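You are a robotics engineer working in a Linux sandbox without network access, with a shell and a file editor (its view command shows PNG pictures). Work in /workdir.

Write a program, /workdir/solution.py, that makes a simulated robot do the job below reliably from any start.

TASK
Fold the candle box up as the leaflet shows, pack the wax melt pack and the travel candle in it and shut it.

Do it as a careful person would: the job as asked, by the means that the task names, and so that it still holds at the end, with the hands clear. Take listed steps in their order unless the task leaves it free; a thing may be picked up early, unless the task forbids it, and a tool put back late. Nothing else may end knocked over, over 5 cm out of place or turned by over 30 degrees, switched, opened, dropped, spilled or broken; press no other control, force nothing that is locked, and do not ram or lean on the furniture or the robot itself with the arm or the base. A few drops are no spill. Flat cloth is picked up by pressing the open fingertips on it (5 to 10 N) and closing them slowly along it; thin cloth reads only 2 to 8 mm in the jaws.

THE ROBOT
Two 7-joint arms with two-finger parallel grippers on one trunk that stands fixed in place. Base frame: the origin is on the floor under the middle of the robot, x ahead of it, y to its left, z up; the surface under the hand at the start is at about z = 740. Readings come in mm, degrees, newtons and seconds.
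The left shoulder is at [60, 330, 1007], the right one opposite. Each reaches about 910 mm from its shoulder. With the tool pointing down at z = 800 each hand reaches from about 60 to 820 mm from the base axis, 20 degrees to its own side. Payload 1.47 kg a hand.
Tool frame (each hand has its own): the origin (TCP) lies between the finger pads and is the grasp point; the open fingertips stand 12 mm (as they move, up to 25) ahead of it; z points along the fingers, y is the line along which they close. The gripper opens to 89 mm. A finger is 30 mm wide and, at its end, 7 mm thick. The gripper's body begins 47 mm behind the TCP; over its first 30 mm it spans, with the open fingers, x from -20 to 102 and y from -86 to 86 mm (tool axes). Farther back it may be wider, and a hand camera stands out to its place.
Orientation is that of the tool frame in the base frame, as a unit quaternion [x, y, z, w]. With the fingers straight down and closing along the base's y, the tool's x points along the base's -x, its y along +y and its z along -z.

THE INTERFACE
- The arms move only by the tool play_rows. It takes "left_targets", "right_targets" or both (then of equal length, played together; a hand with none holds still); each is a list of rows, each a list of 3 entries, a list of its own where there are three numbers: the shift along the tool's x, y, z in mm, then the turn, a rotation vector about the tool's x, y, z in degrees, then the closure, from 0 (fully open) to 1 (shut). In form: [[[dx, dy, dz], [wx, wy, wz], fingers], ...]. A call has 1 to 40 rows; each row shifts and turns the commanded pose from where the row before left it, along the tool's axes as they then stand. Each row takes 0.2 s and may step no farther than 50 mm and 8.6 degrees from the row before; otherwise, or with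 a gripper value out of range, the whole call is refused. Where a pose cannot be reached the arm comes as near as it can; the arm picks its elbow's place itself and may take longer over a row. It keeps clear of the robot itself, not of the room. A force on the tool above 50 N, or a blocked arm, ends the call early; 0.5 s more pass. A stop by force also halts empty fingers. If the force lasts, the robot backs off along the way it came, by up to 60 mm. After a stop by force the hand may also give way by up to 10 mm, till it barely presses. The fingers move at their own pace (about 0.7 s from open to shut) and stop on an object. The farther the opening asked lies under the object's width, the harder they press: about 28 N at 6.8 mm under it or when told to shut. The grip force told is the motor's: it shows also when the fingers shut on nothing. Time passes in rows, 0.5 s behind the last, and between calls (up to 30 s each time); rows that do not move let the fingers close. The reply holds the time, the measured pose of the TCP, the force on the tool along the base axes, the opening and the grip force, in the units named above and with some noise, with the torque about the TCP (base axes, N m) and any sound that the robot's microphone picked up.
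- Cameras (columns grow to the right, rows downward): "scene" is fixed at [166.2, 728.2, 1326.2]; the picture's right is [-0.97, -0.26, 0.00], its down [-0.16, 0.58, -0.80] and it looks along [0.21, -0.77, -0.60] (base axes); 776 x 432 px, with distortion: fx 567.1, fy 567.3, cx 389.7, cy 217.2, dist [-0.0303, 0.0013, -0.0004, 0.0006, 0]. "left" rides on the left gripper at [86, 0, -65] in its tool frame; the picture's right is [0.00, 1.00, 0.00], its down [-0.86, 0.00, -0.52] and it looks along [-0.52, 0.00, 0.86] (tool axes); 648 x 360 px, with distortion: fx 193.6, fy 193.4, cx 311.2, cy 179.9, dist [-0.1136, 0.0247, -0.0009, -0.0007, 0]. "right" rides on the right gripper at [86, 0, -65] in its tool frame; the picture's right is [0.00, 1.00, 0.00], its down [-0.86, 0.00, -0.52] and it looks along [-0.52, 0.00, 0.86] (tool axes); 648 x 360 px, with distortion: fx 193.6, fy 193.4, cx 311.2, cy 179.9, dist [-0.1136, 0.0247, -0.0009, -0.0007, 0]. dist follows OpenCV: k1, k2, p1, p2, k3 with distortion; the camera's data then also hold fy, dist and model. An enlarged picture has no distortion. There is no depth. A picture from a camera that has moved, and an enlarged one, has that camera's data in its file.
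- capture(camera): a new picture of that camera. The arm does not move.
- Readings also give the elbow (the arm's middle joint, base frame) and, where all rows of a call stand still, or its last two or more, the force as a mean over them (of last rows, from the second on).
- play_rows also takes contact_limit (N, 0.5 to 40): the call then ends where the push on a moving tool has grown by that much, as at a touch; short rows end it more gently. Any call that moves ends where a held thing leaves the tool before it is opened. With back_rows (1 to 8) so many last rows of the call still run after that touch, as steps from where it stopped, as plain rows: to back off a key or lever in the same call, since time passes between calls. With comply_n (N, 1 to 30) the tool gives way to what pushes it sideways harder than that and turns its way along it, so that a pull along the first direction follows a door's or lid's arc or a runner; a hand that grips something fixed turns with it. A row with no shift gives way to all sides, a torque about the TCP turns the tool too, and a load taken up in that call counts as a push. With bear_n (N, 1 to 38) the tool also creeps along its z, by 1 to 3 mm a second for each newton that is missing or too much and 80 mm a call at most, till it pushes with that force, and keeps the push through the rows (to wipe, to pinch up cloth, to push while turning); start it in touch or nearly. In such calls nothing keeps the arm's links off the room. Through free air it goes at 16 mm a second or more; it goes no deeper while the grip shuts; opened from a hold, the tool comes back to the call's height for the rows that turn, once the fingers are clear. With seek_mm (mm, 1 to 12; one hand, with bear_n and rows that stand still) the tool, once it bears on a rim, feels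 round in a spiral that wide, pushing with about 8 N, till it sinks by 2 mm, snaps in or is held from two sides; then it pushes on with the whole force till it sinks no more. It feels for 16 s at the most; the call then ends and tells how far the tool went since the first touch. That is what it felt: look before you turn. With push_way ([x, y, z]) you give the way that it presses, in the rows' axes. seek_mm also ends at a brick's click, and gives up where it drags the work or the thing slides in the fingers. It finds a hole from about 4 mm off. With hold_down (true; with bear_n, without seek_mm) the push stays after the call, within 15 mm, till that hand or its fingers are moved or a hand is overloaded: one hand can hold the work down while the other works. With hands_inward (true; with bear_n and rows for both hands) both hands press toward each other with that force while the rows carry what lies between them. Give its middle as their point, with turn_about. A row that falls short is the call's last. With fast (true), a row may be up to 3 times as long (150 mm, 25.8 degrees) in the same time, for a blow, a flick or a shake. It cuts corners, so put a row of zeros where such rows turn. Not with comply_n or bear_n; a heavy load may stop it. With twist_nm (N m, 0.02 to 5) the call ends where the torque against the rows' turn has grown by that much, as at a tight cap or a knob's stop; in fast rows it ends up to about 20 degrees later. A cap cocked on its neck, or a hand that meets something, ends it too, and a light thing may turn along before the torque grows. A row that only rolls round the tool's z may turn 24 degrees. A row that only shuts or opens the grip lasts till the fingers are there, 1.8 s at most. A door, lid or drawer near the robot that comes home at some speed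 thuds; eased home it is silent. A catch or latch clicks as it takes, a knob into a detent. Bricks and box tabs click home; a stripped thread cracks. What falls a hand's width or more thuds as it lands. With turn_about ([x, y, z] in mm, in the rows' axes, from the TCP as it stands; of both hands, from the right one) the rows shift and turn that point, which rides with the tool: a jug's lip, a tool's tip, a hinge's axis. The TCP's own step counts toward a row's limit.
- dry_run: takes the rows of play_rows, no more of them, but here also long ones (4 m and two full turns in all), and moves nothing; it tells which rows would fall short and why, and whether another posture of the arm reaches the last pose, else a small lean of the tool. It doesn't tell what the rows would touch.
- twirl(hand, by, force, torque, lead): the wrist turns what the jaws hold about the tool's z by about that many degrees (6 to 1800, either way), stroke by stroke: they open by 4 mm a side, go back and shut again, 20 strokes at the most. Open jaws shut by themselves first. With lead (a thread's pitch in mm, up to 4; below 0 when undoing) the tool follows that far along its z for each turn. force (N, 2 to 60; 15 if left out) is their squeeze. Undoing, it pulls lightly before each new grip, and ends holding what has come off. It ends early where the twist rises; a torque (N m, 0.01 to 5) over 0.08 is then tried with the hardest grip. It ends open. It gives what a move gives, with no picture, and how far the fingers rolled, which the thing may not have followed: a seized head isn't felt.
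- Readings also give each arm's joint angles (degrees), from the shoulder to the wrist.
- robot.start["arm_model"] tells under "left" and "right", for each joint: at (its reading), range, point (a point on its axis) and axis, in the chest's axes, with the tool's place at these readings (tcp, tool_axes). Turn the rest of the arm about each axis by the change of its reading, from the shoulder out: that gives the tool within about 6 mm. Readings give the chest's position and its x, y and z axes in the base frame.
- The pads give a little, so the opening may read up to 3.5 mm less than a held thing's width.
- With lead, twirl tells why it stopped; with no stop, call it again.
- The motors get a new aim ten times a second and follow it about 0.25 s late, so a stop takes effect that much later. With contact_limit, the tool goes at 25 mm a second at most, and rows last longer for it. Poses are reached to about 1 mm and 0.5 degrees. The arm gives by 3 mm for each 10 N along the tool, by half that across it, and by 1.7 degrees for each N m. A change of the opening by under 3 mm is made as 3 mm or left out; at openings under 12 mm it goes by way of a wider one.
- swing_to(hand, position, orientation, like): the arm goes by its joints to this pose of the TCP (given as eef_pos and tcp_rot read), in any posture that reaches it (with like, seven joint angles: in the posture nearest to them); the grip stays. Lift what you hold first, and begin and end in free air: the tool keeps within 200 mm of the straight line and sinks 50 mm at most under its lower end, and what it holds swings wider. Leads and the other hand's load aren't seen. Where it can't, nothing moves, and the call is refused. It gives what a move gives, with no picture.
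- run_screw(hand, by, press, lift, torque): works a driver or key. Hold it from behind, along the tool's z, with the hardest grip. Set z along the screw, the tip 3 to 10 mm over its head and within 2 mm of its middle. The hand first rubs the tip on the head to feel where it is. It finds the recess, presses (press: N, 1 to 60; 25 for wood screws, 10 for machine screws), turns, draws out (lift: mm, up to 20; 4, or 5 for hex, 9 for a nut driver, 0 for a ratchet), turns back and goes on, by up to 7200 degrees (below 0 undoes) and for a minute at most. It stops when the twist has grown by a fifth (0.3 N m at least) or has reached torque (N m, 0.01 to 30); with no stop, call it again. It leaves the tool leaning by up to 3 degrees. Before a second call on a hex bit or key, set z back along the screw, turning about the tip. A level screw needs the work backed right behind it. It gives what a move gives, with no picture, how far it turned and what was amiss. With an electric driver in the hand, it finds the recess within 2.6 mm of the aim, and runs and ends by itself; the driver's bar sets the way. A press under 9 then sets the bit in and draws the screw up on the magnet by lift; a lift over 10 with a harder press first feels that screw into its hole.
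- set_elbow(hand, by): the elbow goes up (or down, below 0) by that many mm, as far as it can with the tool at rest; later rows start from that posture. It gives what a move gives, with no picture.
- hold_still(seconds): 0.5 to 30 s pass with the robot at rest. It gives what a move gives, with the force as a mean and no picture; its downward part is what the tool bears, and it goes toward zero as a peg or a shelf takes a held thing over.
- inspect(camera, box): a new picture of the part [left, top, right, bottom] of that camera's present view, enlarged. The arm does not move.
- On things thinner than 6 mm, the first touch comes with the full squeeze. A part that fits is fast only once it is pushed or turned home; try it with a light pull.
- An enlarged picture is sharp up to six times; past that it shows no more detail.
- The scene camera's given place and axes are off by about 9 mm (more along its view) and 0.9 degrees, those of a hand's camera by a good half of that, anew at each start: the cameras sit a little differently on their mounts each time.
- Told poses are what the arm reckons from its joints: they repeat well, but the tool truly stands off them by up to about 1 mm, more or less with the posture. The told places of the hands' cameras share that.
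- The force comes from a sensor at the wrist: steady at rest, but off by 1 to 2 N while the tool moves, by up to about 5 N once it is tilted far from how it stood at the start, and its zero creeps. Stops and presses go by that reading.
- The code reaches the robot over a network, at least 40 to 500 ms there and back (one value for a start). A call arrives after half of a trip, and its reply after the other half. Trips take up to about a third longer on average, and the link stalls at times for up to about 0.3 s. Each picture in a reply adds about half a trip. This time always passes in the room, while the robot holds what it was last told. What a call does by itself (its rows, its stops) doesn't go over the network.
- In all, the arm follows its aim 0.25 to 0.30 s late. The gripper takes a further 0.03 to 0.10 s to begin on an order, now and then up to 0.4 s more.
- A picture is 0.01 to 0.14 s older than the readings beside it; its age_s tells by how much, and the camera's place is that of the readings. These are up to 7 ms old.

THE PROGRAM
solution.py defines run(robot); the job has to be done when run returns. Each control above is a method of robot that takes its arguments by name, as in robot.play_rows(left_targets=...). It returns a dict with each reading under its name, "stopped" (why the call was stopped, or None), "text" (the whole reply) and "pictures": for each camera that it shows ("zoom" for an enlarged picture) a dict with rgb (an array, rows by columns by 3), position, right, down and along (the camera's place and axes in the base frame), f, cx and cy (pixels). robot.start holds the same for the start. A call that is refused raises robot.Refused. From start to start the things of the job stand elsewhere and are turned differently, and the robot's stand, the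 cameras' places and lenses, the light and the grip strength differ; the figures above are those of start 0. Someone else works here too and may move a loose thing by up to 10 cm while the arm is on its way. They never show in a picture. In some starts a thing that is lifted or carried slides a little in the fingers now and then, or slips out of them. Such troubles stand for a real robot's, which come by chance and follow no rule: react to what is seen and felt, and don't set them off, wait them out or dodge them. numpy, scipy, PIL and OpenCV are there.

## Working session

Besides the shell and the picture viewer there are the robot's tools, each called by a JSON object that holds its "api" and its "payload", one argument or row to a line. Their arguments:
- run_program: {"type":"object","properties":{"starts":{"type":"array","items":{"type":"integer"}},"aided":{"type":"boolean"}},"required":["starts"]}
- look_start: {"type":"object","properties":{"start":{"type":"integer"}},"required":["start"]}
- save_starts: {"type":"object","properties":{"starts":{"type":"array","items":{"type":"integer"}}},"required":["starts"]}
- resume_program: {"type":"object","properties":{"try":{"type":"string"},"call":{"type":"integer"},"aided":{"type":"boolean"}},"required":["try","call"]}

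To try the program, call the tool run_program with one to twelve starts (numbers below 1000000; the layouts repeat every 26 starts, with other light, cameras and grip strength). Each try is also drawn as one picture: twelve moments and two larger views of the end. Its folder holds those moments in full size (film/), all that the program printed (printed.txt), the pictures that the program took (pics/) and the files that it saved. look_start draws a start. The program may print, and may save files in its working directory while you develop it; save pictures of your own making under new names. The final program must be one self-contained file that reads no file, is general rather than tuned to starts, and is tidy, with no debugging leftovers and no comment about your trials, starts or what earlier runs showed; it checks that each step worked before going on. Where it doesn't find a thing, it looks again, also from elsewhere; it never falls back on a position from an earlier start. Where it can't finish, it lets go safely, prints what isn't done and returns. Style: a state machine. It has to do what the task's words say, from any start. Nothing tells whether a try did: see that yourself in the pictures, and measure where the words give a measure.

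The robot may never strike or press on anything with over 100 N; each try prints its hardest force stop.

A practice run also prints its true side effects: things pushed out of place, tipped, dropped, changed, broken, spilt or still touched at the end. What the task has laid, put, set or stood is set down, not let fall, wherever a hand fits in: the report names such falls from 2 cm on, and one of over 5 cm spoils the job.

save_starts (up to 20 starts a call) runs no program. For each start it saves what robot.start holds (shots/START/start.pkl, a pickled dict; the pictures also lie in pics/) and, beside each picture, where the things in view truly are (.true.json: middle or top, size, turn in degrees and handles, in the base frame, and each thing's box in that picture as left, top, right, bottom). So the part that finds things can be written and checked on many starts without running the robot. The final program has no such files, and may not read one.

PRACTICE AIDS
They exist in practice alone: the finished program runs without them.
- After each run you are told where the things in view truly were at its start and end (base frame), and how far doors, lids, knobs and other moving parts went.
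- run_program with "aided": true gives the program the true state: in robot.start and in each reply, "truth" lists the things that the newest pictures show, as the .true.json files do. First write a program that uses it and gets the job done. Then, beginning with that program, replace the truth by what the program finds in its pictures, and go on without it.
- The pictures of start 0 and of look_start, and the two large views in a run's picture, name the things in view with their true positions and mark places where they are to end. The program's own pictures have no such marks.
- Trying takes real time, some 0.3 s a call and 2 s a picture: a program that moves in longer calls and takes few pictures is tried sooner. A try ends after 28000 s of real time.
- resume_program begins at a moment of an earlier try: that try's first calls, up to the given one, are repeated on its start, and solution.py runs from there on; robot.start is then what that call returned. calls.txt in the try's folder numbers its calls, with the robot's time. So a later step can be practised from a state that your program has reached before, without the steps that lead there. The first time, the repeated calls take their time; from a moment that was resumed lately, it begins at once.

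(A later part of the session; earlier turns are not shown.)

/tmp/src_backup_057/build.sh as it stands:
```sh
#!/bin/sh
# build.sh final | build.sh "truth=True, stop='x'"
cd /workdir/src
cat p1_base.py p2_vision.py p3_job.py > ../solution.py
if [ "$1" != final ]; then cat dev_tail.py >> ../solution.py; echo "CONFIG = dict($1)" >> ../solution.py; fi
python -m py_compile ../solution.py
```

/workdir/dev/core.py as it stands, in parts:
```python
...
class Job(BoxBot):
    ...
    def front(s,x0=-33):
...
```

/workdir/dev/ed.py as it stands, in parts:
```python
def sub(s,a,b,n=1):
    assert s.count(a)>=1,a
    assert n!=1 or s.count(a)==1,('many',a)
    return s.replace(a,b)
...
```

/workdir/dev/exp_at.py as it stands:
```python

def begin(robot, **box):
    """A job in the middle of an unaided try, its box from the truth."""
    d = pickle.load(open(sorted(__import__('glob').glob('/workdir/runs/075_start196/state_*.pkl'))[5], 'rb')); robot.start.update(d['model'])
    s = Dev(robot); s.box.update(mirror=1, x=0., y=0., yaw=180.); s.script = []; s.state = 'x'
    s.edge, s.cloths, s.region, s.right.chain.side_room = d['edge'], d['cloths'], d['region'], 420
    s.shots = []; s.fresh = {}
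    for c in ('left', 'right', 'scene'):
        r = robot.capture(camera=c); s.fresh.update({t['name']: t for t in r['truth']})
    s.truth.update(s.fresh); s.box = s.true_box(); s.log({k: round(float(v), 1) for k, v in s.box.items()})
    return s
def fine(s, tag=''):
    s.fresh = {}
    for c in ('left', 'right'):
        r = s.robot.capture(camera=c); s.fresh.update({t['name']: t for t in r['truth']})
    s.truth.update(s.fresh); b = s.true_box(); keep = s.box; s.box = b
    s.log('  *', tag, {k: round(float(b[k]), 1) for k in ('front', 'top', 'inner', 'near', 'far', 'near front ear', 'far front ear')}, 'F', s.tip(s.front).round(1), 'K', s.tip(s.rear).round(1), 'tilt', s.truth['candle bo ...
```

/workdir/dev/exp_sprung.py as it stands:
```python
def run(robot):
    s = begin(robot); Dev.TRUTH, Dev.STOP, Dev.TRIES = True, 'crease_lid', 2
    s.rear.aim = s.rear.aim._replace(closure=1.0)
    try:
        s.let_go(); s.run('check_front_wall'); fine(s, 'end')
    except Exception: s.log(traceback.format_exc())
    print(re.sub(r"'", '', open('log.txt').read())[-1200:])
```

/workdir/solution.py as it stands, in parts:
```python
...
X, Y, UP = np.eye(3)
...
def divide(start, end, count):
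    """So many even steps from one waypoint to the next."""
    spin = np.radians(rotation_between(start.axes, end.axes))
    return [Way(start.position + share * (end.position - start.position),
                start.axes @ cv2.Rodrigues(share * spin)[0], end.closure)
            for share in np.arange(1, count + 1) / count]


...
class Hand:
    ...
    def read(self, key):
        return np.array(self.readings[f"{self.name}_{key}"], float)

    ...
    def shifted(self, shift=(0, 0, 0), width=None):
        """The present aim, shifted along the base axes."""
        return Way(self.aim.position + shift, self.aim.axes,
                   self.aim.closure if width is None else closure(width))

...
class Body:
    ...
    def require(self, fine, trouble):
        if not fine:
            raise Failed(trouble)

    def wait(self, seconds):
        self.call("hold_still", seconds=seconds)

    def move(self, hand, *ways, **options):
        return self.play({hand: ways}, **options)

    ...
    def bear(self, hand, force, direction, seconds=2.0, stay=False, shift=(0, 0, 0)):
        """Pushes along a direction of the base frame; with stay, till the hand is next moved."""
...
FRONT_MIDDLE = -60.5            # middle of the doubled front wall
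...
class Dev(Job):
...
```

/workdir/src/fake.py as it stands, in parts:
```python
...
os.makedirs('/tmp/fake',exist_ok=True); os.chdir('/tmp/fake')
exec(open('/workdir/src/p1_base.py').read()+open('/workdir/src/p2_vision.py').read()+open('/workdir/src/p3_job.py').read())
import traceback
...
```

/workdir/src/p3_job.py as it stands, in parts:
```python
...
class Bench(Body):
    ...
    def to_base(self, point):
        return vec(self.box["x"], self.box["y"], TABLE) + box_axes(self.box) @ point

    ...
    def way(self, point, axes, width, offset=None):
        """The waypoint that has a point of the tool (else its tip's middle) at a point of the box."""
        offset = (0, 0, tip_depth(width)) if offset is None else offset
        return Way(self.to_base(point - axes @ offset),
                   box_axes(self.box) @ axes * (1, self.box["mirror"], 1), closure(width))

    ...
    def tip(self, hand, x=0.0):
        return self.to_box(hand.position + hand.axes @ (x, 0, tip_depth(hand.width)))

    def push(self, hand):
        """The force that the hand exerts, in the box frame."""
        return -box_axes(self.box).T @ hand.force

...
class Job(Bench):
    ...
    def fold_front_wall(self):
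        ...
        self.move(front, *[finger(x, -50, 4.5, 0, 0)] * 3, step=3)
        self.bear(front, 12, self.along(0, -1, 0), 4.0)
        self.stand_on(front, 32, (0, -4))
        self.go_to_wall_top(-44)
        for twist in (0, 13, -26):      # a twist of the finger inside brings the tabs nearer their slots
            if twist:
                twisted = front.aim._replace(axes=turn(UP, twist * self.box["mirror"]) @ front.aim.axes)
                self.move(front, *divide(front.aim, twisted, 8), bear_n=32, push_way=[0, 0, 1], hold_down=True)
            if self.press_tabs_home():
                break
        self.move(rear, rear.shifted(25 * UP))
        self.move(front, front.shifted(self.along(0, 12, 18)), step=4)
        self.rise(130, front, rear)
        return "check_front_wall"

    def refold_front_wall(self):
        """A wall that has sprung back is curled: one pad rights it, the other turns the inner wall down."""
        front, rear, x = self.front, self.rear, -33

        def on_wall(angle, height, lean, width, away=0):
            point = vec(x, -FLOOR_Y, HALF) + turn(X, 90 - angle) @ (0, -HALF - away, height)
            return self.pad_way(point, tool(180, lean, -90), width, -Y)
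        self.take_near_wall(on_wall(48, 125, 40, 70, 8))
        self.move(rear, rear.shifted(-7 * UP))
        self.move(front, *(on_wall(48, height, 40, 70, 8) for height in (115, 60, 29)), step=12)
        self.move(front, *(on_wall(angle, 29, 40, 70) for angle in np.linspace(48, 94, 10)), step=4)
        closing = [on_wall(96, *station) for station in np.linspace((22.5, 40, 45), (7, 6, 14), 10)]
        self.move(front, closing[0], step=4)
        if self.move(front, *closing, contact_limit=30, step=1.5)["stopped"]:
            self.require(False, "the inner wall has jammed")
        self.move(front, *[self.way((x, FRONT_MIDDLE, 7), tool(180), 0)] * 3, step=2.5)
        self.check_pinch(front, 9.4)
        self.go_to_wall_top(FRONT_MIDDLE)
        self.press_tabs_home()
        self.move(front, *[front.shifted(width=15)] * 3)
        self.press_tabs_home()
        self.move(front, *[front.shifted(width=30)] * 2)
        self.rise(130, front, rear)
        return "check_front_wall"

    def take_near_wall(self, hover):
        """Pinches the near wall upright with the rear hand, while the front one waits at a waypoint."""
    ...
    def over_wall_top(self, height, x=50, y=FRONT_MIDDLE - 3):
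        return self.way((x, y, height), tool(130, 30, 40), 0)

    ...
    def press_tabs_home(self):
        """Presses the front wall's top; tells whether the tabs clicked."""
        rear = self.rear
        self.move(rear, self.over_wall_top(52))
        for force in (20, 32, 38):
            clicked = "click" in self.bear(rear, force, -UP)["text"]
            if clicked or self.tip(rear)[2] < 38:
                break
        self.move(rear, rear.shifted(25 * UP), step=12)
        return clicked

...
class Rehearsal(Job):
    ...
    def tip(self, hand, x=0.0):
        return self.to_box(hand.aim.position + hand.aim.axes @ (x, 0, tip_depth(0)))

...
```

{"api": "resume_program", "payload": {
  "try": "077_start221",
  "call": 193,
  "aided": true
}}

```text
start 221: the program ran to its end; ended at 498 s after 61 calls; force stops 0; side effects: none; picture: runs/090_start221/film.png
truly, at the start (base frame, mm): candle box middle [384.0, 93.0, 741.0], turned 174.0 degrees; wax melt pack middle [532.0, -108.0, 752.0], turned 26.0 degrees; candle box inside top [384.0, 91.0, 743.0], turned 174.0 degrees; travel candle middle [547.0, 204.0, 754.0], turned -73.0 degrees; candle box left lid wing middle [445.0, -79.0, 741.0], turned to 0.0 degrees (shut 90.0, open 0.0); candle box left back ear middle [463.0, 1.0, 741.0], turned to 0.0 degrees (shut 90.0, open 0.0); candle box lid middle [367.0, -68.0, 741.0], turned to -0.0 degrees (shut 90.0, open 0.0); candle box lid flap middle [360.0, -142.0, 741.0], turned to 0.0 degrees (shut 90.0, open 0.0); candle box back wall middle [375.0, 10.0, 741.0], turned to -0.0 degrees (shut 90.0, open 0.0); candle box left side middle [472.0, 84.0, 741.0], turned to -0.0 degrees (shut 90.0, open 0.0); candle box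 right lid wing middle [289.0, -63.0, 741.0], turned to 0.0 degrees (shut 90.0, open 0.0); box leaflet middle [698.0, 30.0, 873.0], turned -90.0 degrees; towel middle [369.0, -261.0, 759.0], its own corners [[276.0, -264.0, 741.0], [359.0, -305.0, 741.0], [493.0, -282.0, 741.0], [440.0, -256.0, 772.0]], 20% lying open; candle box right back ear middle [288.0, 20.0, 741.0], turned to 0.0 degrees (shut 90.0, open 0.0); yellow t-shirt middle [340.0, 436.0, 768.0], its own corners (two of the hem, then the upper outer ends) [[277.0, 454.0, 742.0], [306.0, 367.0, 742.0], [336.0, 340.0, 741.0], [296.0, 518.0, 741.0]], the middle of its top edge [440.0, 415.0, 742.0], 20% lying open; candle box inner wall middle [398.0, 221.0, 741.0], turned to 0.0 degrees (shut 90.0, open 0.0)
truly, at the end (base frame, mm): candle box middle [389.0, 133.0, 742.0], turned -177.0 degrees; wax melt pack middle [532.0, -108.0, 752.0], turned 26.0 degrees; candle box inside top [389.0, 131.0, 743.0], turned -177.0 degrees; travel candle middle [547.0, 204.0, 754.0], turned -73.0 degrees; candle box inner wall middle [385.0, 203.0, 787.0], turned to 71.3 degrees (shut 90.0, open 0.0); candle box wall top middle [385.0, 221.0, 776.0], turned to 32.7 degrees (shut 90.0, open 0.0); candle box right front ear middle [334.0, 193.0, 767.0], turned to 83.1 degrees (shut 90.0, open 0.0); candle box front wall middle [385.0, 209.0, 757.0], turned to 52.2 degrees (shut 90.0, open 0.0); candle box left front ear middle [437.0, 199.0, 766.0], turned to 82.5 degrees (shut 90.0, open 0.0); candle box right side middle [315.0, 128.0, 760.0], turned to 73.2 degrees (shut 90.0, open 0.0); candle box right back ear middle [339.0, 66.0, 766.0], turned to 82.0 degrees (shut 90.0, open 0.0); candle box left back ear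 middle [446.0, 71.0, 766.0], turned to 81.3 degrees (shut 90.0, open 0.0); candle box lid middle [398.0, -29.0, 742.0], turned to 0.0 degrees (shut 90.0, open 0.0); candle box back wall middle [394.0, 49.0, 742.0], turned to -0.1 degrees (shut 90.0, open 0.0); candle box left side middle [463.0, 137.0, 761.0], turned to 74.9 degrees (shut 90.0, open 0.0); candle box right lid wing middle [320.0, -36.0, 742.0], turned to 1.3 degrees (shut 90.0, open 0.0)
truly, parts that move: candle box left lid wing turns from 90 (shut) to 0 (open) degrees: 0 at the start, 0 to 1.4 on the way, 1.4 at the end; candle box left back ear turns from 90 (shut) to 0 (open) degrees: 0 at the start, 0 to 81.4 on the way, 81.3 at the end; candle box lid turns from 90 (shut) to 0 (open) degrees: -0 at the start, -0 to 0.1 on the way, 0 at the end; candle box lid flap turns from 90 (shut) to 0 (open) degrees: 0 at the start, 0 to 0 on the way, 0 at the end; candle box back wall turns from 90 (shut) to 0 (open) degrees: -0 at the start, -0.1 to -0 on the way, -0.1 at the end; candle box left side turns from 90 (shut) to 0 (open) degrees: -0 at the start, -0 to 80 on the way, 74.9 at the end; candle box right lid wing turns from 90 (shut) to 0 (open) degrees: 0 at the start, 0 to 1.4 on the way, 1.3 at the end; candle box right back ear turns from 90 (shut) to 0 (open) degrees: 0 at the start, 0 to 82 on the way, 82 at the end
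refold_front_wall: the inner wall has jammed.
refold_front_wall: the inner wall has jammed.
Not done: refold front wall and the steps after it.
8 54] K[-2.4 -1.7 -11.8]@[67 11 9] w3.3 IW=63 WT=31 LFE=108 FW=89 RFE=90 
#45 t478 L1487 F F[0.4 5.3 -0.6]@[-33 -47 39] K[-2.6 -5.4 -14.7]@[66 13 9] w3.3 LFE=87 FW=82 box[-3 3 0 -2 0] 
#46 t482 L1488 F F[0.5 3.4 -5 ]@[-34 -48 30] w27.9 K[-0.5 -1.5 -0.6]@[65 14 8] w3.3 WT=17 IW=102 LFE=89 FW=89 LS=78 box[-4 3 1 -1 0] stopped in row 16 (left hand): the force on the tool changed by as much as was asked; the commanded pose now lies on the rows lin
FAILED the inner wall has jammed
#47 t484 L1112 F w2.7 WT=32 IW=81 FW=83 LS=80 box[-3 1 1 -1 0] 
#48 t486 L1113 F w2.7 IW=71 LFE=83 FW=52 RFE=87 LS=75 box[-3 1 1 -1 0] 
#49 t487 L1114 F w2.7 box[-3 1 1 -1 0] 
#50 t489 L1112 K F[0 1.5 0 ]@[-33 -61 155] RS=76 RFE=83 box[-6 2 1 -1 0] 
#51 t490 L1113 K F[-0.1 1.5 0 ]@[-33 -61 155] RS=73 box[-8 3 1 -1 0] 
#52 t492 L1114 K F[-0.1 1.5 0 ]@[-33 -61 155] box[-8 3 1 -1 0] 
== check_front_wall #52 t492 real237 
#53 t494 L1539 K F[-0.2 1.6 -0.1]@[-33 -61 155] box[-8 3 1 -1 0] 
#54 t496 L1539 F box[-8 3 1 -1 0] 
 shadow7 [4.1 -2.2 0.4] front 63/52
 * end {front: 52.2, top: 32.7, inner: 71.3, near: 73.2, far: 74.9, near front ear: 83.1, far front ear: 82.5} F [31.3 -102.4 128.3] K [6.2 126.4 169.7] tilt 0
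```

```bash
cd /workdir; python - <<'E'
s = open('src/p3_job.py').read()
a = s.index('        self.take_near_wall(on_wall(48'); b = s.index('        closing = [on_wall(96')
s = s[:a] + '''
        def raise_wall(width, away):
            self.move(front, *(on_wall(48, height, 40, width, away + 8) for height in (95, 60, 29)), step=12)
            self.move(front, *(on_wall(angle, 29, 40, width, away) for angle in np.linspace(48, 94, 10)), step=4)
        self.take_near_wall(on_wall(48, 125, 40, 0, 14))
        self.move(rear, rear.shifted(-7 * UP))
        raise_wall(0, 5)
        self.move(front, on_wall(94, 42, 40, 0, 2), on_wall(94, 40, 25, 0, -1), on_wall(94, 35, 8, 0, -2), step=1.5)
        self.wait(6)
        self.move(front, on_wall(90, 55, 15, 0, 5), on_wall(60, 85, 40, 0, 14), step=8)
        raise_wall(70, 0)
''' + s[b:]
open('src/p3_job.py', 'w').write(s)
E
sed -i "s/Dev.TRUTH, Dev.STOP, Dev.TRIES = True, 'crease_lid', 2/Dev.TRUTH, Dev.STOP, Dev.TRIES = True, 'crease_lid', 1/; s/\[-1200:\]/[1300:]/" dev/exp_sprung.py
sh src/build.sh "truth=True"; cat dev/exp_at.py dev/exp_sprung.py >> solution.py; python -m py_compile solution.py
```

```text
(no output)
```

{"api": "resume_program", "payload": {
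  "try": "077_start221",
  "call": 193,
  "aided": true
}}

```text
start 221: the program ran to its end; ended at 479 s after 43 calls; force stops 0; side effects: none; picture: runs/091_start221/film.png
truly, at the start (base frame, mm): candle box middle [384.0, 93.0, 741.0], turned 174.0 degrees; wax melt pack middle [532.0, -108.0, 752.0], turned 26.0 degrees; candle box inside top [384.0, 91.0, 743.0], turned 174.0 degrees; travel candle middle [547.0, 204.0, 754.0], turned -73.0 degrees; candle box left lid wing middle [445.0, -79.0, 741.0], turned to 0.0 degrees (shut 90.0, open 0.0); candle box left back ear middle [463.0, 1.0, 741.0], turned to 0.0 degrees (shut 90.0, open 0.0); candle box lid middle [367.0, -68.0, 741.0], turned to -0.0 degrees (shut 90.0, open 0.0); candle box lid flap middle [360.0, -142.0, 741.0], turned to 0.0 degrees (shut 90.0, open 0.0); candle box back wall middle [375.0, 10.0, 741.0], turned to -0.0 degrees (shut 90.0, open 0.0); candle box left side middle [472.0, 84.0, 741.0], turned to -0.0 degrees (shut 90.0, open 0.0); candle box right lid wing middle [289.0, -63.0, 741.0], turned to 0.0 degrees (shut 90.0, open 0.0); box leaflet middle [698.0, 30.0, 873.0], turned -90.0 degrees; towel middle [369.0, -261.0, 759.0], its own corners [[276.0, -264.0, 741.0], [359.0, -305.0, 741.0], [493.0, -282.0, 741.0], [440.0, -256.0, 772.0]], 20% lying open; candle box right back ear middle [288.0, 20.0, 741.0], turned to 0.0 degrees (shut 90.0, open 0.0); yellow t-shirt middle [340.0, 436.0, 768.0], its own corners (two of the hem, then the upper outer ends) [[277.0, 454.0, 742.0], [306.0, 367.0, 742.0], [336.0, 340.0, 741.0], [296.0, 518.0, 741.0]], the middle of its top edge [440.0, 415.0, 742.0], 20% lying open; candle box inner wall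 middle [398.0, 221.0, 741.0], turned to 0.0 degrees (shut 90.0, open 0.0)
truly, at the end (base frame, mm): candle box middle [380.0, 134.0, 742.0], turned -176.0 degrees; wax melt pack middle [532.0, -108.0, 752.0], turned 26.0 degrees; candle box inside top [380.0, 133.0, 743.0], turned -176.0 degrees; travel candle middle [547.0, 204.0, 754.0], turned -73.0 degrees; candle box inner wall middle [374.0, 205.0, 788.0], turned to 71.7 degrees (shut 90.0, open 0.0); candle box wall top middle [373.0, 222.0, 776.0], turned to 29.7 degrees (shut 90.0, open 0.0); candle box right front ear middle [323.0, 194.0, 767.0], turned to 83.1 degrees (shut 90.0, open 0.0); candle box front wall middle [374.0, 210.0, 757.0], turned to 52.9 degrees (shut 90.0, open 0.0); candle box left front ear middle [426.0, 202.0, 766.0], turned to 82.5 degrees (shut 90.0, open 0.0); candle box right side middle [305.0, 129.0, 760.0], turned to 73.2 degrees (shut 90.0, open 0.0); candle box right back ear middle [331.0, 67.0, 766.0], turned to 82.0 degrees (shut 90.0, open 0.0); candle box left back ear middle [437.0, 74.0, 766.0], turned to 81.3 degrees (shut 90.0, open 0.0); candle box lid middle [392.0, -27.0, 742.0], turned to 0.0 degrees (shut 90.0, open 0.0); candle box back wall middle [386.0, 51.0, 742.0], turned to -0.0 degrees (shut 90.0, open 0.0); candle box left side middle [454.0, 140.0, 760.0], turned to 74.9 degrees (shut 90.0, open 0.0); candle box right lid wing middle [314.0, -36.0, 742.0], turned to 1.4 degrees (shut 90.0, open 0.0)
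truly, parts that move: candle box left lid wing turns from 90 (shut) to 0 (open) degrees: 0 at the start, 0 to 1.4 on the way, 1.4 at the end; candle box left back ear turns from 90 (shut) to 0 (open) degrees: 0 at the start, 0 to 81.4 on the way, 81.3 at the end; candle box lid turns from 90 (shut) to 0 (open) degrees: -0 at the start, -0 to -0 on the way, 0 at the end; candle box lid flap turns from 90 (shut) to 0 (open) degrees: 0 at the start, 0 to 0 on the way, 0 at the end; candle box back wall turns from 90 (shut) to 0 (open) degrees: -0 at the start, -0 to 0.5 on the way, -0 at the end; candle box left side turns from 90 (shut) to 0 (open) degrees: -0 at the start, -0 to 79.9 on the way, 74.9 at the end; candle box right lid wing turns from 90 (shut) to 0 (open) degrees: 0 at the start, 0 to 1.4 on the way, 1.4 at the end; candle box right back ear turns from 90 (shut) to 0 (open) degrees: 0 at the start, 0 to 82 on the way, 82 at the end
refold_front_wall: the inner wall has jammed.
Not done: refold front wall and the steps after it.
3 -94 14] K[-4.1 -3.5 -15.6]@[68 10 9] w2.7 
#21 t438 L1488 F F[0.6 7.4 1.8]@[-34 -70 31] K[-2.9 -2.2 -13.1]@[67 10 9] w3.3 RS=92 WT=32 LFE=113 FW=90 IW=62 RFE=90 box[-2 0 4 -1 3] 
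#22 t443 L1489 F F[1.6 11.7 -9.3]@[-36 -64 39] K[-1.8 -3.7 -13.1]@[66 12 8] w3.6 RS=90 LFE=106 RFE=114 LS=77 box[-2 2 0 -2 0] 
#23 t449 L1490 wait F[2.4 9.8 -7.7]@[-36 -64 39] K[-3.2 -4.5 -14.2]@[66 12 8] w3.6 box[-2 3 0 -2 0] 
#24 t452 L1491 F F[-0.2 3.2 0.3]@[-33 -120 68] K[-0 -1.3 -10.2]@[66 11 8] w3.3 WT=35 RFE=86 FW=53 LFE=83 LS=75 box[-3 0 0 -1 0] 
#25 t455 L1492 F F[-0 3.3 0.3]@[-33 -64 39] K[0.5 -0 -8.9]@[66 10 7] w3.3 box[-3 0 0 0 0] 
#26 t458 L1492 F F[0.3 6.1 0.8]@[-34 -38 53] K[-0 -0.2 -9 ]@[66 11 7] w3.3 WT=32 LFE=100 FW=87 RFE=89 box[-3 0 1 -1 0] 
#27 t459 L1494 F F[0.7 5.3 -0.3]@[-34 -47 39] K[-1.5 -4.4 -12 ]@[65 13 7] w3.3 LFE=86 FW=80 box[-3 4 1 -1 0] 
#28 t463 L1495 F F[-1 2.7 -4.2]@[-34 -47 30] w27.9 w3.3 WT=17 LFE=89 IW=104 FW=89 LS=79 box[-4 5 1 -1 0] stopped in row 16 (left hand): the force on the tool changed by as much as was asked; the commanded pose now lies on the rows lin
FAILED the inner wall has jammed
#29 t465 L1112 F w3.3 WT=29 IW=85 FW=84 box[-4 3 1 -1 0] 
#30 t467 L1113 F F[0.2 1.5 -0.1]@[-34 -61 72] w2.7 IW=72 LFE=83 FW=53 RFE=86 LS=75 box[-4 3 1 -1 0] 
#31 t468 L1114 F w2.7 box[-4 3 1 -1 0] 
#32 t470 L1112 K K[-1.1 0.3 -2.4]@[65 12 7] RS=77 RFE=83 box[-5 3 0 -1 0] 
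#33 t471 L1113 K RS=73 box[-8 5 1 -1 0] 
#34 t473 L1114 K box[-8 5 1 -1 0] 
== check_front_wall #34 t473 real209 
#35 t475 L1546 K box[-8 5 1 -1 0] 
#36 t477 L1546 F box[-8 5 1 -1 0] 
 shadow4 [4 -2.4 0.3] front 63/53
 * end {front: 52.9, top: 29.7, inner: 71.7, near: 73.2, far: 74.9, near front ear: 83.1, far front ear: 82.5} F [28.6 -104.9 129.4] K [7.2 125.6 169 ] tilt 0
```

```bash
cd /workdir; python - <<'E'
s = open('src/p3_job.py').read()
a = s.index('        self.move(front, on_wall(94, 42, 40, 0, 2)'); b = s.index('        self.move(front, on_wall(90, 55, 15')
s = s[:a] + '''        self.move(front, *(on_wall(91, height, lean, 0) for height, lean in ((47, 40), (45, 25), (42, 12))), step=2)
        self.bear(front, 22, -UP, 5.0)
''' + s[b:]
open('src/p3_job.py', 'w').write(s)
E
sed -i "s/\[1300:\]/[1000:]/" dev/exp_sprung.py
sh src/build.sh "truth=True"; cat dev/exp_at.py dev/exp_sprung.py >> solution.py; python -m py_compile solution.py
```

```text
(no output)
```

{"api": "resume_program", "payload": {
  "try": "077_start221",
  "call": 193,
  "aided": true
}}

```text
start 221: the program ran to its end; ended at 480 s after 44 calls; force stops 0; side effects: none; picture: runs/092_start221/film.png
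truly, at the start (base frame, mm): candle box middle [384.0, 93.0, 741.0], turned 174.0 degrees; wax melt pack middle [532.0, -108.0, 752.0], turned 26.0 degrees; candle box inside top [384.0, 91.0, 743.0], turned 174.0 degrees; travel candle middle [547.0, 204.0, 754.0], turned -73.0 degrees; candle box left lid wing middle [445.0, -79.0, 741.0], turned to 0.0 degrees (shut 90.0, open 0.0); candle box left back ear middle [463.0, 1.0, 741.0], turned to 0.0 degrees (shut 90.0, open 0.0); candle box lid middle [367.0, -68.0, 741.0], turned to -0.0 degrees (shut 90.0, open 0.0); candle box lid flap middle [360.0, -142.0, 741.0], turned to 0.0 degrees (shut 90.0, open 0.0); candle box back wall middle [375.0, 10.0, 741.0], turned to -0.0 degrees (shut 90.0, open 0.0); candle box left side middle [472.0, 84.0, 741.0], turned to -0.0 degrees (shut 90.0, open 0.0); candle box right lid wing middle [289.0, -63.0, 741.0], turned to 0.0 degrees (shut 90.0, open 0.0); box leaflet middle [698.0, 30.0, 873.0], turned -90.0 degrees; towel middle [369.0, -261.0, 759.0], its own corners [[276.0, -264.0, 741.0], [359.0, -305.0, 741.0], [493.0, -282.0, 741.0], [440.0, -256.0, 772.0]], 20% lying open; candle box right back ear middle [288.0, 20.0, 741.0], turned to 0.0 degrees (shut 90.0, open 0.0); yellow t-shirt middle [340.0, 436.0, 768.0], its own corners (two of the hem, then the upper outer ends) [[277.0, 454.0, 742.0], [306.0, 367.0, 742.0], [336.0, 340.0, 741.0], [296.0, 518.0, 741.0]], the middle of its top edge [440.0, 415.0, 742.0], 20% lying open; candle box inner wall middle [398.0, 221.0, 741.0], turned to 0.0 degrees (shut 90.0, open 0.0)
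truly, at the end (base frame, mm): candle box middle [380.0, 136.0, 742.0], turned -175.0 degrees; wax melt pack middle [532.0, -108.0, 752.0], turned 26.0 degrees; candle box inside top [380.0, 135.0, 743.0], turned -175.0 degrees; travel candle middle [547.0, 204.0, 754.0], turned -73.0 degrees; candle box inner wall middle [374.0, 206.0, 785.0], turned to 70.3 degrees (shut 90.0, open 0.0); candle box wall top middle [373.0, 224.0, 776.0], turned to 38.5 degrees (shut 90.0, open 0.0); candle box right front ear middle [324.0, 196.0, 767.0], turned to 83.1 degrees (shut 90.0, open 0.0); candle box front wall middle [374.0, 212.0, 757.0], turned to 52.2 degrees (shut 90.0, open 0.0); candle box left front ear middle [426.0, 204.0, 766.0], turned to 82.5 degrees (shut 90.0, open 0.0); candle box right side middle [306.0, 130.0, 760.0], turned to 74.5 degrees (shut 90.0, open 0.0); candle box right back ear middle [332.0, 68.0, 766.0], turned to 82.0 degrees (shut 90.0, open 0.0); candle box left back ear middle [438.0, 77.0, 766.0], turned to 81.3 degrees (shut 90.0, open 0.0); candle box lid middle [393.0, -25.0, 741.0], turned to 0.0 degrees (shut 90.0, open 0.0); candle box back wall middle [387.0, 53.0, 742.0], turned to -0.0 degrees (shut 90.0, open 0.0); candle box left side middle [454.0, 142.0, 760.0], turned to 74.9 degrees (shut 90.0, open 0.0); candle box right lid wing middle [315.0, -34.0, 742.0], turned to 1.4 degrees (shut 90.0, open 0.0)
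truly, parts that move: candle box left lid wing turns from 90 (shut) to 0 (open) degrees: 0 at the start, 0 to 1.4 on the way, 1.4 at the end; candle box left back ear turns from 90 (shut) to 0 (open) degrees: 0 at the start, 0 to 81.4 on the way, 81.3 at the end; candle box lid turns from 90 (shut) to 0 (open) degrees: -0 at the start, -0.1 to -0 on the way, 0 at the end; candle box lid flap turns from 90 (shut) to 0 (open) degrees: 0 at the start, 0 to 0 on the way, 0 at the end; candle box back wall turns from 90 (shut) to 0 (open) degrees: -0 at the start, -0.1 to 0.5 on the way, -0 at the end; candle box left side turns from 90 (shut) to 0 (open) degrees: -0 at the start, -0 to 83.2 on the way, 74.9 at the end; candle box right lid wing turns from 90 (shut) to 0 (open) degrees: 0 at the start, 0 to 1.4 on the way, 1.4 at the end; candle box right back ear turns from 90 (shut) to 0 (open) degrees: 0 at the start, 0 to 82 on the way, 82 at the end
refold_front_wall: the inner wall has jammed.
Not done: refold front wall and the steps after it.
2 [1.5 -3.5 0 ] 
#15 t431 L1486 K F[-0.1 3.3 0.5]@[-34 -159 85] 
#16 t432 L1486 K F[0 3.3 0.5]@[-34 -159 85] K[-1.1 0.3 -1.9]@[70 11 10] w2.7 RS=90 RFE=87 
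 shadow3 [0.5 5.6 -0.8] 
#19 t434 L1487 K F[0 3.2 0.6]@[-35 -159 85] K[-4.4 -3.6 -17.5]@[68 11 10] w2.7 
#20 t436 L1488 F F[0 3.3 0.3]@[-34 -95 14] K[-3.7 -3.2 -17 ]@[68 11 10] w2.7 
#21 t439 L1488 F F[0.6 6.5 2.1]@[-35 -69 31] K[-3.4 -2.6 -16.2]@[67 10 10] w3.3 RS=92 WT=32 LFE=113 FW=90 IW=62 RFE=90 box[-2 0 4 0 3] 
#22 t443 L1489 F F[-3.2 3.1 -9.1]@[-34 -64 47] K[-1.2 -1.2 -14.2]@[66 11 10] w3.3 RS=90 WT=35 LFE=90 FW=83 box[-3 1 0 -1 0] 
#23 t449 L1490 Fbear F[-4.9 3.1 -20.1]@[-34 -63 46] K[-0.8 -1 -13 ]@[66 10 9] w3.3 WT=47 IW=51 LFE=91 LS=78 box[-3 1 0 -1 0] 
#24 t451 L1491 F F[-0.4 3.4 0.7]@[-33 -121 59] K[-0.4 -1 -11.9]@[66 10 9] w3.3 WT=40 IW=58 RFE=86 FW=52 LFE=83 LS=75 box[-3 0 0 -1 0] 
#25 t454 L1492 F F[-0.1 3.3 0.3]@[-33 -66 30] K[0.1 0.1 -10.4]@[66 10 8] w3.3 box[-3 0 0 0 0] 
#26 t457 L1492 F F[-0.2 6.6 0.4]@[-34 -40 45] K[0.2 -0 -10.3]@[66 10 8] w3.3 WT=36 LFE=92 FW=81 RFE=89 box[-3 0 0 0 0] 
#27 t458 L1494 F F[-0.2 1.6 -2.3]@[-33 -46 30] K[-0.2 -2.3 -11.3]@[66 12 8] w3.3 WT=30 LFE=88 IW=68 FW=85 box[-4 3 0 -1 0] 
#28 t461 L1495 F F[-1 2.9 -2.8]@[-33 -48 26] w34.5 w2.7 WT=21 IW=96 FW=88 LS=78 box[-4 2 0 0 0] stopped in row 8 (left hand): the held thing left the tool; the commanded pose is now the measured one
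#29 t464 L1495 F w24.0 w2.7 WT=35 IW=107 LS=83 box[-4 2 1 0 0] stopped in row 12 (left hand): the force on the tool changed by as much as was asked; the commanded pose now lies on the rows lin
FAILED the inner wall has jammed
#30 t466 L1112 F w2.7 WT=41 IW=92 FW=87 box[-4 2 1 0 0] 
#31 t468 L1113 F w2.7 IW=70 WT=38 LFE=83 FW=52 RFE=86 LS=75 box[-4 2 1 0 0] 
#32 t469 L1114 F w2.7 box[-4 2 1 0 0] 
#33 t471 L1112 K RS=77 RFE=83 box[-6 2 1 -1 0] 
#34 t472 L1113 K RS=74 box[-8 4 1 0 0] 
#35 t474 L1114 K box[-8 4 1 0 0] 
== check_front_wall #35 t474 real212 
#36 t476 L1546 K box[-8 4 1 0 0] 
#37 t477 L1546 F box[-8 4 1 0 0] 
 shadow4 [4.2 -2.2 0.4] front 63/52
 * end {front: 52.2, top: 38.5, inner: 70.3, near: 74.5, far: 74.9, near front ear: 83.1, far front ear: 82.5} F [29.9 -103.7 129.2] K [6.3 126.7 169.5] tilt 0
```

```bash
cd /workdir; python - <<'E'
s = open('src/p3_job.py').read()
a = s.index('\n        def raise_wall(width, away)'); b = s.index('        self.move(front, *[self.way((x, FRONT_MIDDLE, 7)')
s = s[:a] + '''        self.take_near_wall(on_wall(48, 125, 40, 70, 8))
        self.move(rear, rear.shifted(-7 * UP))
        self.move(front, *(on_wall(48, height, 40, 70, 8) for height in (115, 60, 29)), step=12)
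        self.move(front, *(on_wall(angle, 29, 40, 70) for angle in np.linspace(48, 94, 10)), step=4)
        self.move(front, *(on_wall(94, 30, lean, width) for lean, width in ((40, 50), (40, 30), (25, 30))), step=2.5)
        for station in (29, 10, 33), (24, 0, 33), (18, 0, 33), (14, 0, 29), (10, 0, 25), (7, 0, 20), (6, 0, 14):
            self.move(front, *divide(front.aim, on_wall(94, *station), 6), on_wall(94, *station))
            self.require(self.push(front)[2] > -38, "the inner wall has jammed")
''' + s[b:]
open('src/p3_job.py', 'w').write(s)
E
sed -i "s/'crease_lid', 1/'crease_lid', 2/; s/\[1000:\]/[1200:4200]/" dev/exp_sprung.py
sh src/build.sh "truth=True"; cat dev/exp_at.py dev/exp_sprung.py >> solution.py; python -m py_compile solution.py
```

```text
(no output)
```

{"api": "resume_program", "payload": {
  "try": "077_start221",
  "call": 193,
  "aided": true
}}

```text
start 221: the program ran to its end; ended at 505 s after 61 calls; force stops 0; side effects: none; picture: runs/093_start221/film.png
truly, at the start (base frame, mm): candle box middle [384.0, 93.0, 741.0], turned 174.0 degrees; wax melt pack middle [532.0, -108.0, 752.0], turned 26.0 degrees; candle box inside top [384.0, 91.0, 743.0], turned 174.0 degrees; travel candle middle [547.0, 204.0, 754.0], turned -73.0 degrees; candle box left lid wing middle [445.0, -79.0, 741.0], turned to 0.0 degrees (shut 90.0, open 0.0); candle box left back ear middle [463.0, 1.0, 741.0], turned to 0.0 degrees (shut 90.0, open 0.0); candle box lid middle [367.0, -68.0, 741.0], turned to -0.0 degrees (shut 90.0, open 0.0); candle box lid flap middle [360.0, -142.0, 741.0], turned to 0.0 degrees (shut 90.0, open 0.0); candle box back wall middle [375.0, 10.0, 741.0], turned to -0.0 degrees (shut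 90.0, open 0.0); candle box left side middle [472.0, 84.0, 741.0], turned to -0.0 degrees (shut 90.0, open 0.0); candle box right lid wing middle [289.0, -63.0, 741.0], turned to 0.0 degrees (shut 90.0, open 0.0); box leaflet middle [698.0, 30.0, 873.0], turned -90.0 degrees; towel middle [369.0, -261.0, 759.0], its own corners [[276.0, -264.0, 741.0], [359.0, -305.0, 741.0], [493.0, -282.0, 741.0], [440.0, -256.0, 772.0]], 20% lying open; candle box right back ear middle [288.0, 20.0, 741.0], turned to 0.0 degrees (shut 90.0, open 0.0); yellow t-shirt middle [340.0, 436.0, 768.0], its own corners (two of the hem, then the upper outer ends) [[277.0, 454.0, 742.0], [306.0, 367.0, 742.0], [336.0, 340.0, 741.0], [296.0, 518.0, 741.0]], the middle of its top edge [440.0, 415.0, 742.0], 20% lying open; candle box inner wall middle [398.0, 221.0, 741.0], turned to 0.0 degrees (shut 90.0, open 0.0)
truly, at the end (base frame, mm): candle box middle [371.0, 136.0, 742.0], turned -175.0 degrees; wax melt pack middle [532.0, -108.0, 752.0], turned 26.0 degrees; candle box inside top [371.0, 135.0, 743.0], turned -175.0 degrees; travel candle middle [547.0, 204.0, 754.0], turned -73.0 degrees; candle box wall top middle [366.0, 197.0, 781.0], turned to 89.8 degrees (shut 90.0, open 0.0); candle box front wall middle [365.0, 200.0, 761.0], turned to 89.2 degrees (shut 90.0, open 0.0); candle box inner wall middle [366.0, 193.0, 761.0], turned to 89.2 degrees (shut 90.0, open 0.0); candle box right side middle [302.0, 130.0, 761.0], turned to 89.1 degrees (shut 90.0, open 0.0); candle box left back ear middle [424.0, 77.0, 761.0], turned to 81.3 degrees (shut 90.0, open 0.0); candle box right back ear middle [330.0, 69.0, 761.0], turned to 82.0 degrees (shut 90.0, open 0.0); candle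 box left side middle [440.0, 143.0, 761.0], turned to 89.1 degrees (shut 90.0, open 0.0); candle box lid middle [386.0, -25.0, 741.0], turned to 0.0 degrees (shut 90.0, open 0.0); candle box back wall middle [379.0, 53.0, 742.0], turned to -0.0 degrees (shut 90.0, open 0.0); candle box left lid wing middle [465.0, -21.0, 742.0], turned to 1.3 degrees (shut 90.0, open 0.0); candle box right lid wing middle [308.0, -35.0, 742.0], turned to 1.3 degrees (shut 90.0, open 0.0); candle box lid flap middle [393.0, -99.0, 742.0], turned to 0.0 degrees (shut 90.0, open 0.0)
truly, parts that move: candle box left lid wing turns from 90 (shut) to 0 (open) degrees: 0 at the start, 0 to 1.4 on the way, 1.3 at the end; candle box left back ear turns from 90 (shut) to 0 (open) degrees: 0 at the start, 0 to 81.4 on the way, 81.3 at the end; candle box lid turns from 90 (shut) to 0 (open) degrees: -0 at the start, -0 to -0 on the way, 0 at the end; candle box lid flap turns from 90 (shut) to 0 (open) degrees: 0 at the start, 0 to 0 on the way, 0 at the end; candle box back wall turns from 90 (shut) to 0 (open) degrees: -0 at the start, -0.2 to -0 on the way, -0 at the end; candle box left side turns from 90 (shut) to 0 (open) degrees: -0 at the start, -0 to 89.1 on the way, 89.1 at the end; candle box right lid wing turns from 90 (shut) to 0 (open) degrees: 0 at the start, 0 to 1.4 on the way, 1.3 at the end; candle box right back ear turns from 90 (shut) to 0 (open) degrees: 0 at the start, 0 to 82 on the way, 82 at the end
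[-0.5 -3.4 -11.8]@[66 12 9] w3.3 IW=94 LS=79 box[-3 3 0 -1 0] 
#25 t448 L1488 F F[-1.1 0.3 -7.8]@[-35 -46 24] K[-0.9 -3.8 -12.6]@[66 12 8] w3.3 WT=33 IW=99 LS=82 box[-3 3 0 -1 0] 
#26 t450 L1488 F F[-0.1 0.5 -3 ]@[-35 -49 18] K[0.4 -1.7 -9.8]@[66 12 8] w3.3 LFE=90 WT=42 LS=83 box[-3 2 0 -1 0] 
#27 t453 L1488 F F[-1 0.1 -1.2]@[-34 -52 13] w2.7 WT=49 IW=103 LS=85 box[-2 1 1 0 0] stopped in row 7 (left hand): the held thing left the tool; the commanded pose is now the measured one
#28 t454 L1488 F F[-0.6 0.7 -2.7]@[-34 -52 12] w2.7 box[-3 2 1 0 0] 
#29 t457 L1488 F F[-0.4 -0.2 -2 ]@[-33 -55 9] w2.7 IW=108 WT=54 box[-3 1 1 0 0] stopped in row 7 (left hand): the held thing left the tool; the commanded pose is now the measured one
#30 t458 L1488 F w2.7 box[-3 1 1 0 0] 
#31 t460 L1488 F F[0.3 -0.2 -2.1]@[-33 -57 8] w2.7 IW=114 WT=57 LS=87 box[-2 0 1 0 0] 
#32 t462 L1490 F F[-0.2 -1.4 -4.2]@[-33 -60 7] w9.3 K[0.3 1.7 0.3]@[66 11 8] w3.3 IW=120 WT=59 box[-3 1 1 0 0] 
#33 t464 L1492 K F[-1 -0 -4.1]@[-33 -61 7] w9.3 box[-3 0 1 0 0] 
#34 t467 L1492 K F[-1.1 0.1 -4 ]@[-33 -61 7] w9.3 rq[-46 -22 115 135 31 10 91] box[-3 0 1 0 0] 
 shadow4 [1.8 0.2 -0.4] 
#37 t469 L1492 K F[-1.3 0.2 -4.5]@[-30 -61 7] w9.3 rq[-66 -30 136 126 38 7 87] 
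#38 t470 L1529 K F[-1.2 0.4 -3.6]@[-30 -61 7] w9.3 rq[-69 -31 139 126 40 5 86] 
#39 t472 L1531 Kbear F[-0.1 0.1 -1.9]@[-30 -61 7] w9.3 K[-3.2 -1.6 -7.6]@[47 -65 46] rq[-72 -32 143 125 41 3 84] WT=61 
#40 t475 L1531 Kbear F[2.5 1.4 -0.5]@[-30 -61 7] w9.3 K[-5.9 -5.7 -19.2]@[46 -66 45] rq[-72 -33 144 125 42 2 84] IW=117 WT=63 
#41 t478 L1531 Kbear F[4.2 3.3 -0.5]@[-31 -62 7] w9.6 K[-9.3 -8.2 -30.8]@[46 -67 45] rq[-73 -33 144 125 43 1 84] IW=114 WT=66 
#42 t481 L1531 Kbear F[4.4 6.5 -1.2]@[-31 -63 6] w9.6 K[-9.8 -10.3 -37.2]@[45 -68 44] rq[-74 -33 145 125 43 0 83] IW=108 WT=72 box[-1 -2 1 -1 0] 
#43 t482 L1534 K F[-0.2 0.3 -1.9]@[-30 -60 7] w9.3 rq[-72 -32 143 125 42 3 83] 
#44 t484 L1494 F WT=70 RS=88 
#45 t484 L1529 K K[0.9 -1.4 -19.5]@[47 -64 43] rq[-73 -32 145 126 44 0 82] WT=82 IW=97 LS=88 heard: click, click
#46 t487 L1531 Kbear K[-0.3 -1 -19.3]@[47 -64 43] rq[-73 -33 145 126 44 0 82] 
#47 t490 L1531 Kbear K[-2.9 -2.9 -31.5]@[46 -66 42] rq[-74 -33 146 125 44 -1 82] WT=89 IW=92 box[0 0 3 0 2] 
#48 t493 L1531 Kbear F[0.4 2.1 -0.6]@[-30 -60 7] K[-4.1 -4.6 -38.2]@[46 -67 42] rq[-74 -33 147 125 45 -1 82] WT=91 IW=90 box[0 -1 4 0 3] 
#49 t494 L1534 K K[-0.2 -0.3 -2.8]@[51 -61 44] rq[-71 -32 142 126 43 2 83] box[4 4 1 0 0] 
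#50 t495 L1496 F K[-
```

```bash
cd /workdir; sed -n 22,26p runs/093_start221/log.txt | cut -c1-170;  python - <<'E'
exec(open('/workdir/dev/ed.py').read())
s = open('src/p3_job.py').read()
s = sub(s, '''        self.move(rear, self.over_wall_top(52))
        for force in (20, 32, 38):
            clicked = "click" in self.bear(rear, force, -UP)["text"]
            if clicked or self.tip(rear)[2] < 38:
                break
''', '''        clicked = "click" in self.move(rear, self.over_wall_top(52))["text"]
        for force in (20, 32, 38):
            if not clicked and self.tip(rear)[2] > 38:
                clicked = "click" in self.bear(rear, force, -UP)["text"]
''')
s = sub(s, '''        self.press_tabs_home()
        self.move(front, *[front.shifted(width=15)] * 3)
        self.press_tabs_home()
''', '''        if not self.press_tabs_home():
            self.move(front, *[front.shifted(width=15)] * 3)
            self.press_tabs_home()
''')
s = sub(s, '''            self.move(front, *divide(front.aim, on_wall(94, *station), 6), on_wall(94, *station))
            self.require(self.push(front)[2] > -38, "the inner wall has jammed")
''', '''            self.move(front, *divide(front.aim, on_wall(94, *station), 7))
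            self.require(self.push(front)[2] > -30, "the inner wall has jammed")
''')
open('src/p3_job.py', 'w').write(s)
E
awk 'length>120' src/p[123]*.py; awk '/def refold_front_wall/,/def take_near_wall/' src/p3_job.py
python - <<'E'
s = open('/workdir/dev/exp_sprung.py').read()
s = s.replace("    try:\n", "    plain = s.locate\n    def off(*a, **k):\n        r = plain(*a, **k); s.box['x'], s.box['y'] = s.to_base((0, -2, 0))[:2]; return r\n    Dev.locate = lambda self, *a, **k: off(*a, **k)\n    try:\n", 1).replace('[1200:4200]', '[1300:4000]')
open('/workdir/dev/exp_sprung.py', 'w').write(s)
E
sh src/build.sh "truth=True"; cat dev/exp_at.py dev/exp_sprung.py >> solution.py; python -m py_compile solution.py
```

```text
#22 t442 L1486 F F[0.1 3.8 -1.1]@[-34 -49 40] K[-1.2 -3.7 -12.9]@[66 13 9] w3.3 LFE=92 box[-3 3 0 -1 0] 
#23 t444 L1488 F F[-0.5 2 -3.8]@[-34 -46 36] K[-1.5 -4 -14 ]@[66 12 9] w3.3 WT=26 IW=80 LS=77 box[-3 3 0 -1 0] 
#24 t446 L1488 F F[-1.4 1.8 -10.3]@[-34 -46 31] w35.7 K[-0.5 -3.4 -11.8]@[66 12 9] w3.3 IW=94 LS=79 box[-3 3 0 -1 0] 
#25 t448 L1488 F F[-1.1 0.3 -7.8]@[-35 -46 24] K[-0.9 -3.8 -12.6]@[66 12 8] w3.3 WT=33 IW=99 LS=82 box[-3 3 0 -1 0] 
#26 t450 L1488 F F[-0.1 0.5 -3 ]@[-35 -49 18] K[0.4 -1.7 -9.8]@[66 12 8] w3.3 LFE=90 WT=42 LS=83 box[-3 2 0 -1 0] 
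    def refold_front_wall(self):
        """A wall that has sprung back is curled: one pad rights it, the other turns the inner wall down."""
        front, rear, x = self.front, self.rear, -33

        def on_wall(angle, height, lean, width, away=0):
            point = vec(x, -FLOOR_Y, HALF) + turn(X, 90 - angle) @ (0, -HALF - away, height)
            return self.pad_way(point, tool(180, lean, -90), width, -Y)
        self.take_near_wall(on_wall(48, 125, 40, 70, 8))
        self.move(rear, rear.shifted(-7 * UP))
        self.move(front, *(on_wall(48, height, 40, 70, 8) for height in (115, 60, 29)), step=12)
        self.move(front, *(on_wall(angle, 29, 40, 70) for angle in np.linspace(48, 94, 10)), step=4)
        self.move(front, *(on_wall(94, 30, lean, width) for lean, width in ((40, 50), (40, 30), (25, 30))), step=2.5)
        for station in (29, 10, 33), (24, 0, 33), (18, 0, 33), (14, 0, 29), (10, 0, 25), (7, 0, 20), (6, 0, 14):
            self.move(front, *divide(front.aim, on_wall(94, *station), 7))
            self.require(self.push(front)[2] > -30, "the inner wall has jammed")
        self.move(front, *[self.way((x, FRONT_MIDDLE, 7), tool(180), 0)] * 3, step=2.5)
        self.check_pinch(front, 9.4)
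        self.go_to_wall_top(FRONT_MIDDLE)
        if not self.press_tabs_home():
            self.move(front, *[front.shifted(width=15)] * 3)
            self.press_tabs_home()
        self.move(front, *[front.shifted(width=30)] * 2)
        self.rise(130, front, rear)
        return "check_front_wall"

    def take_near_wall(self, hover):
```

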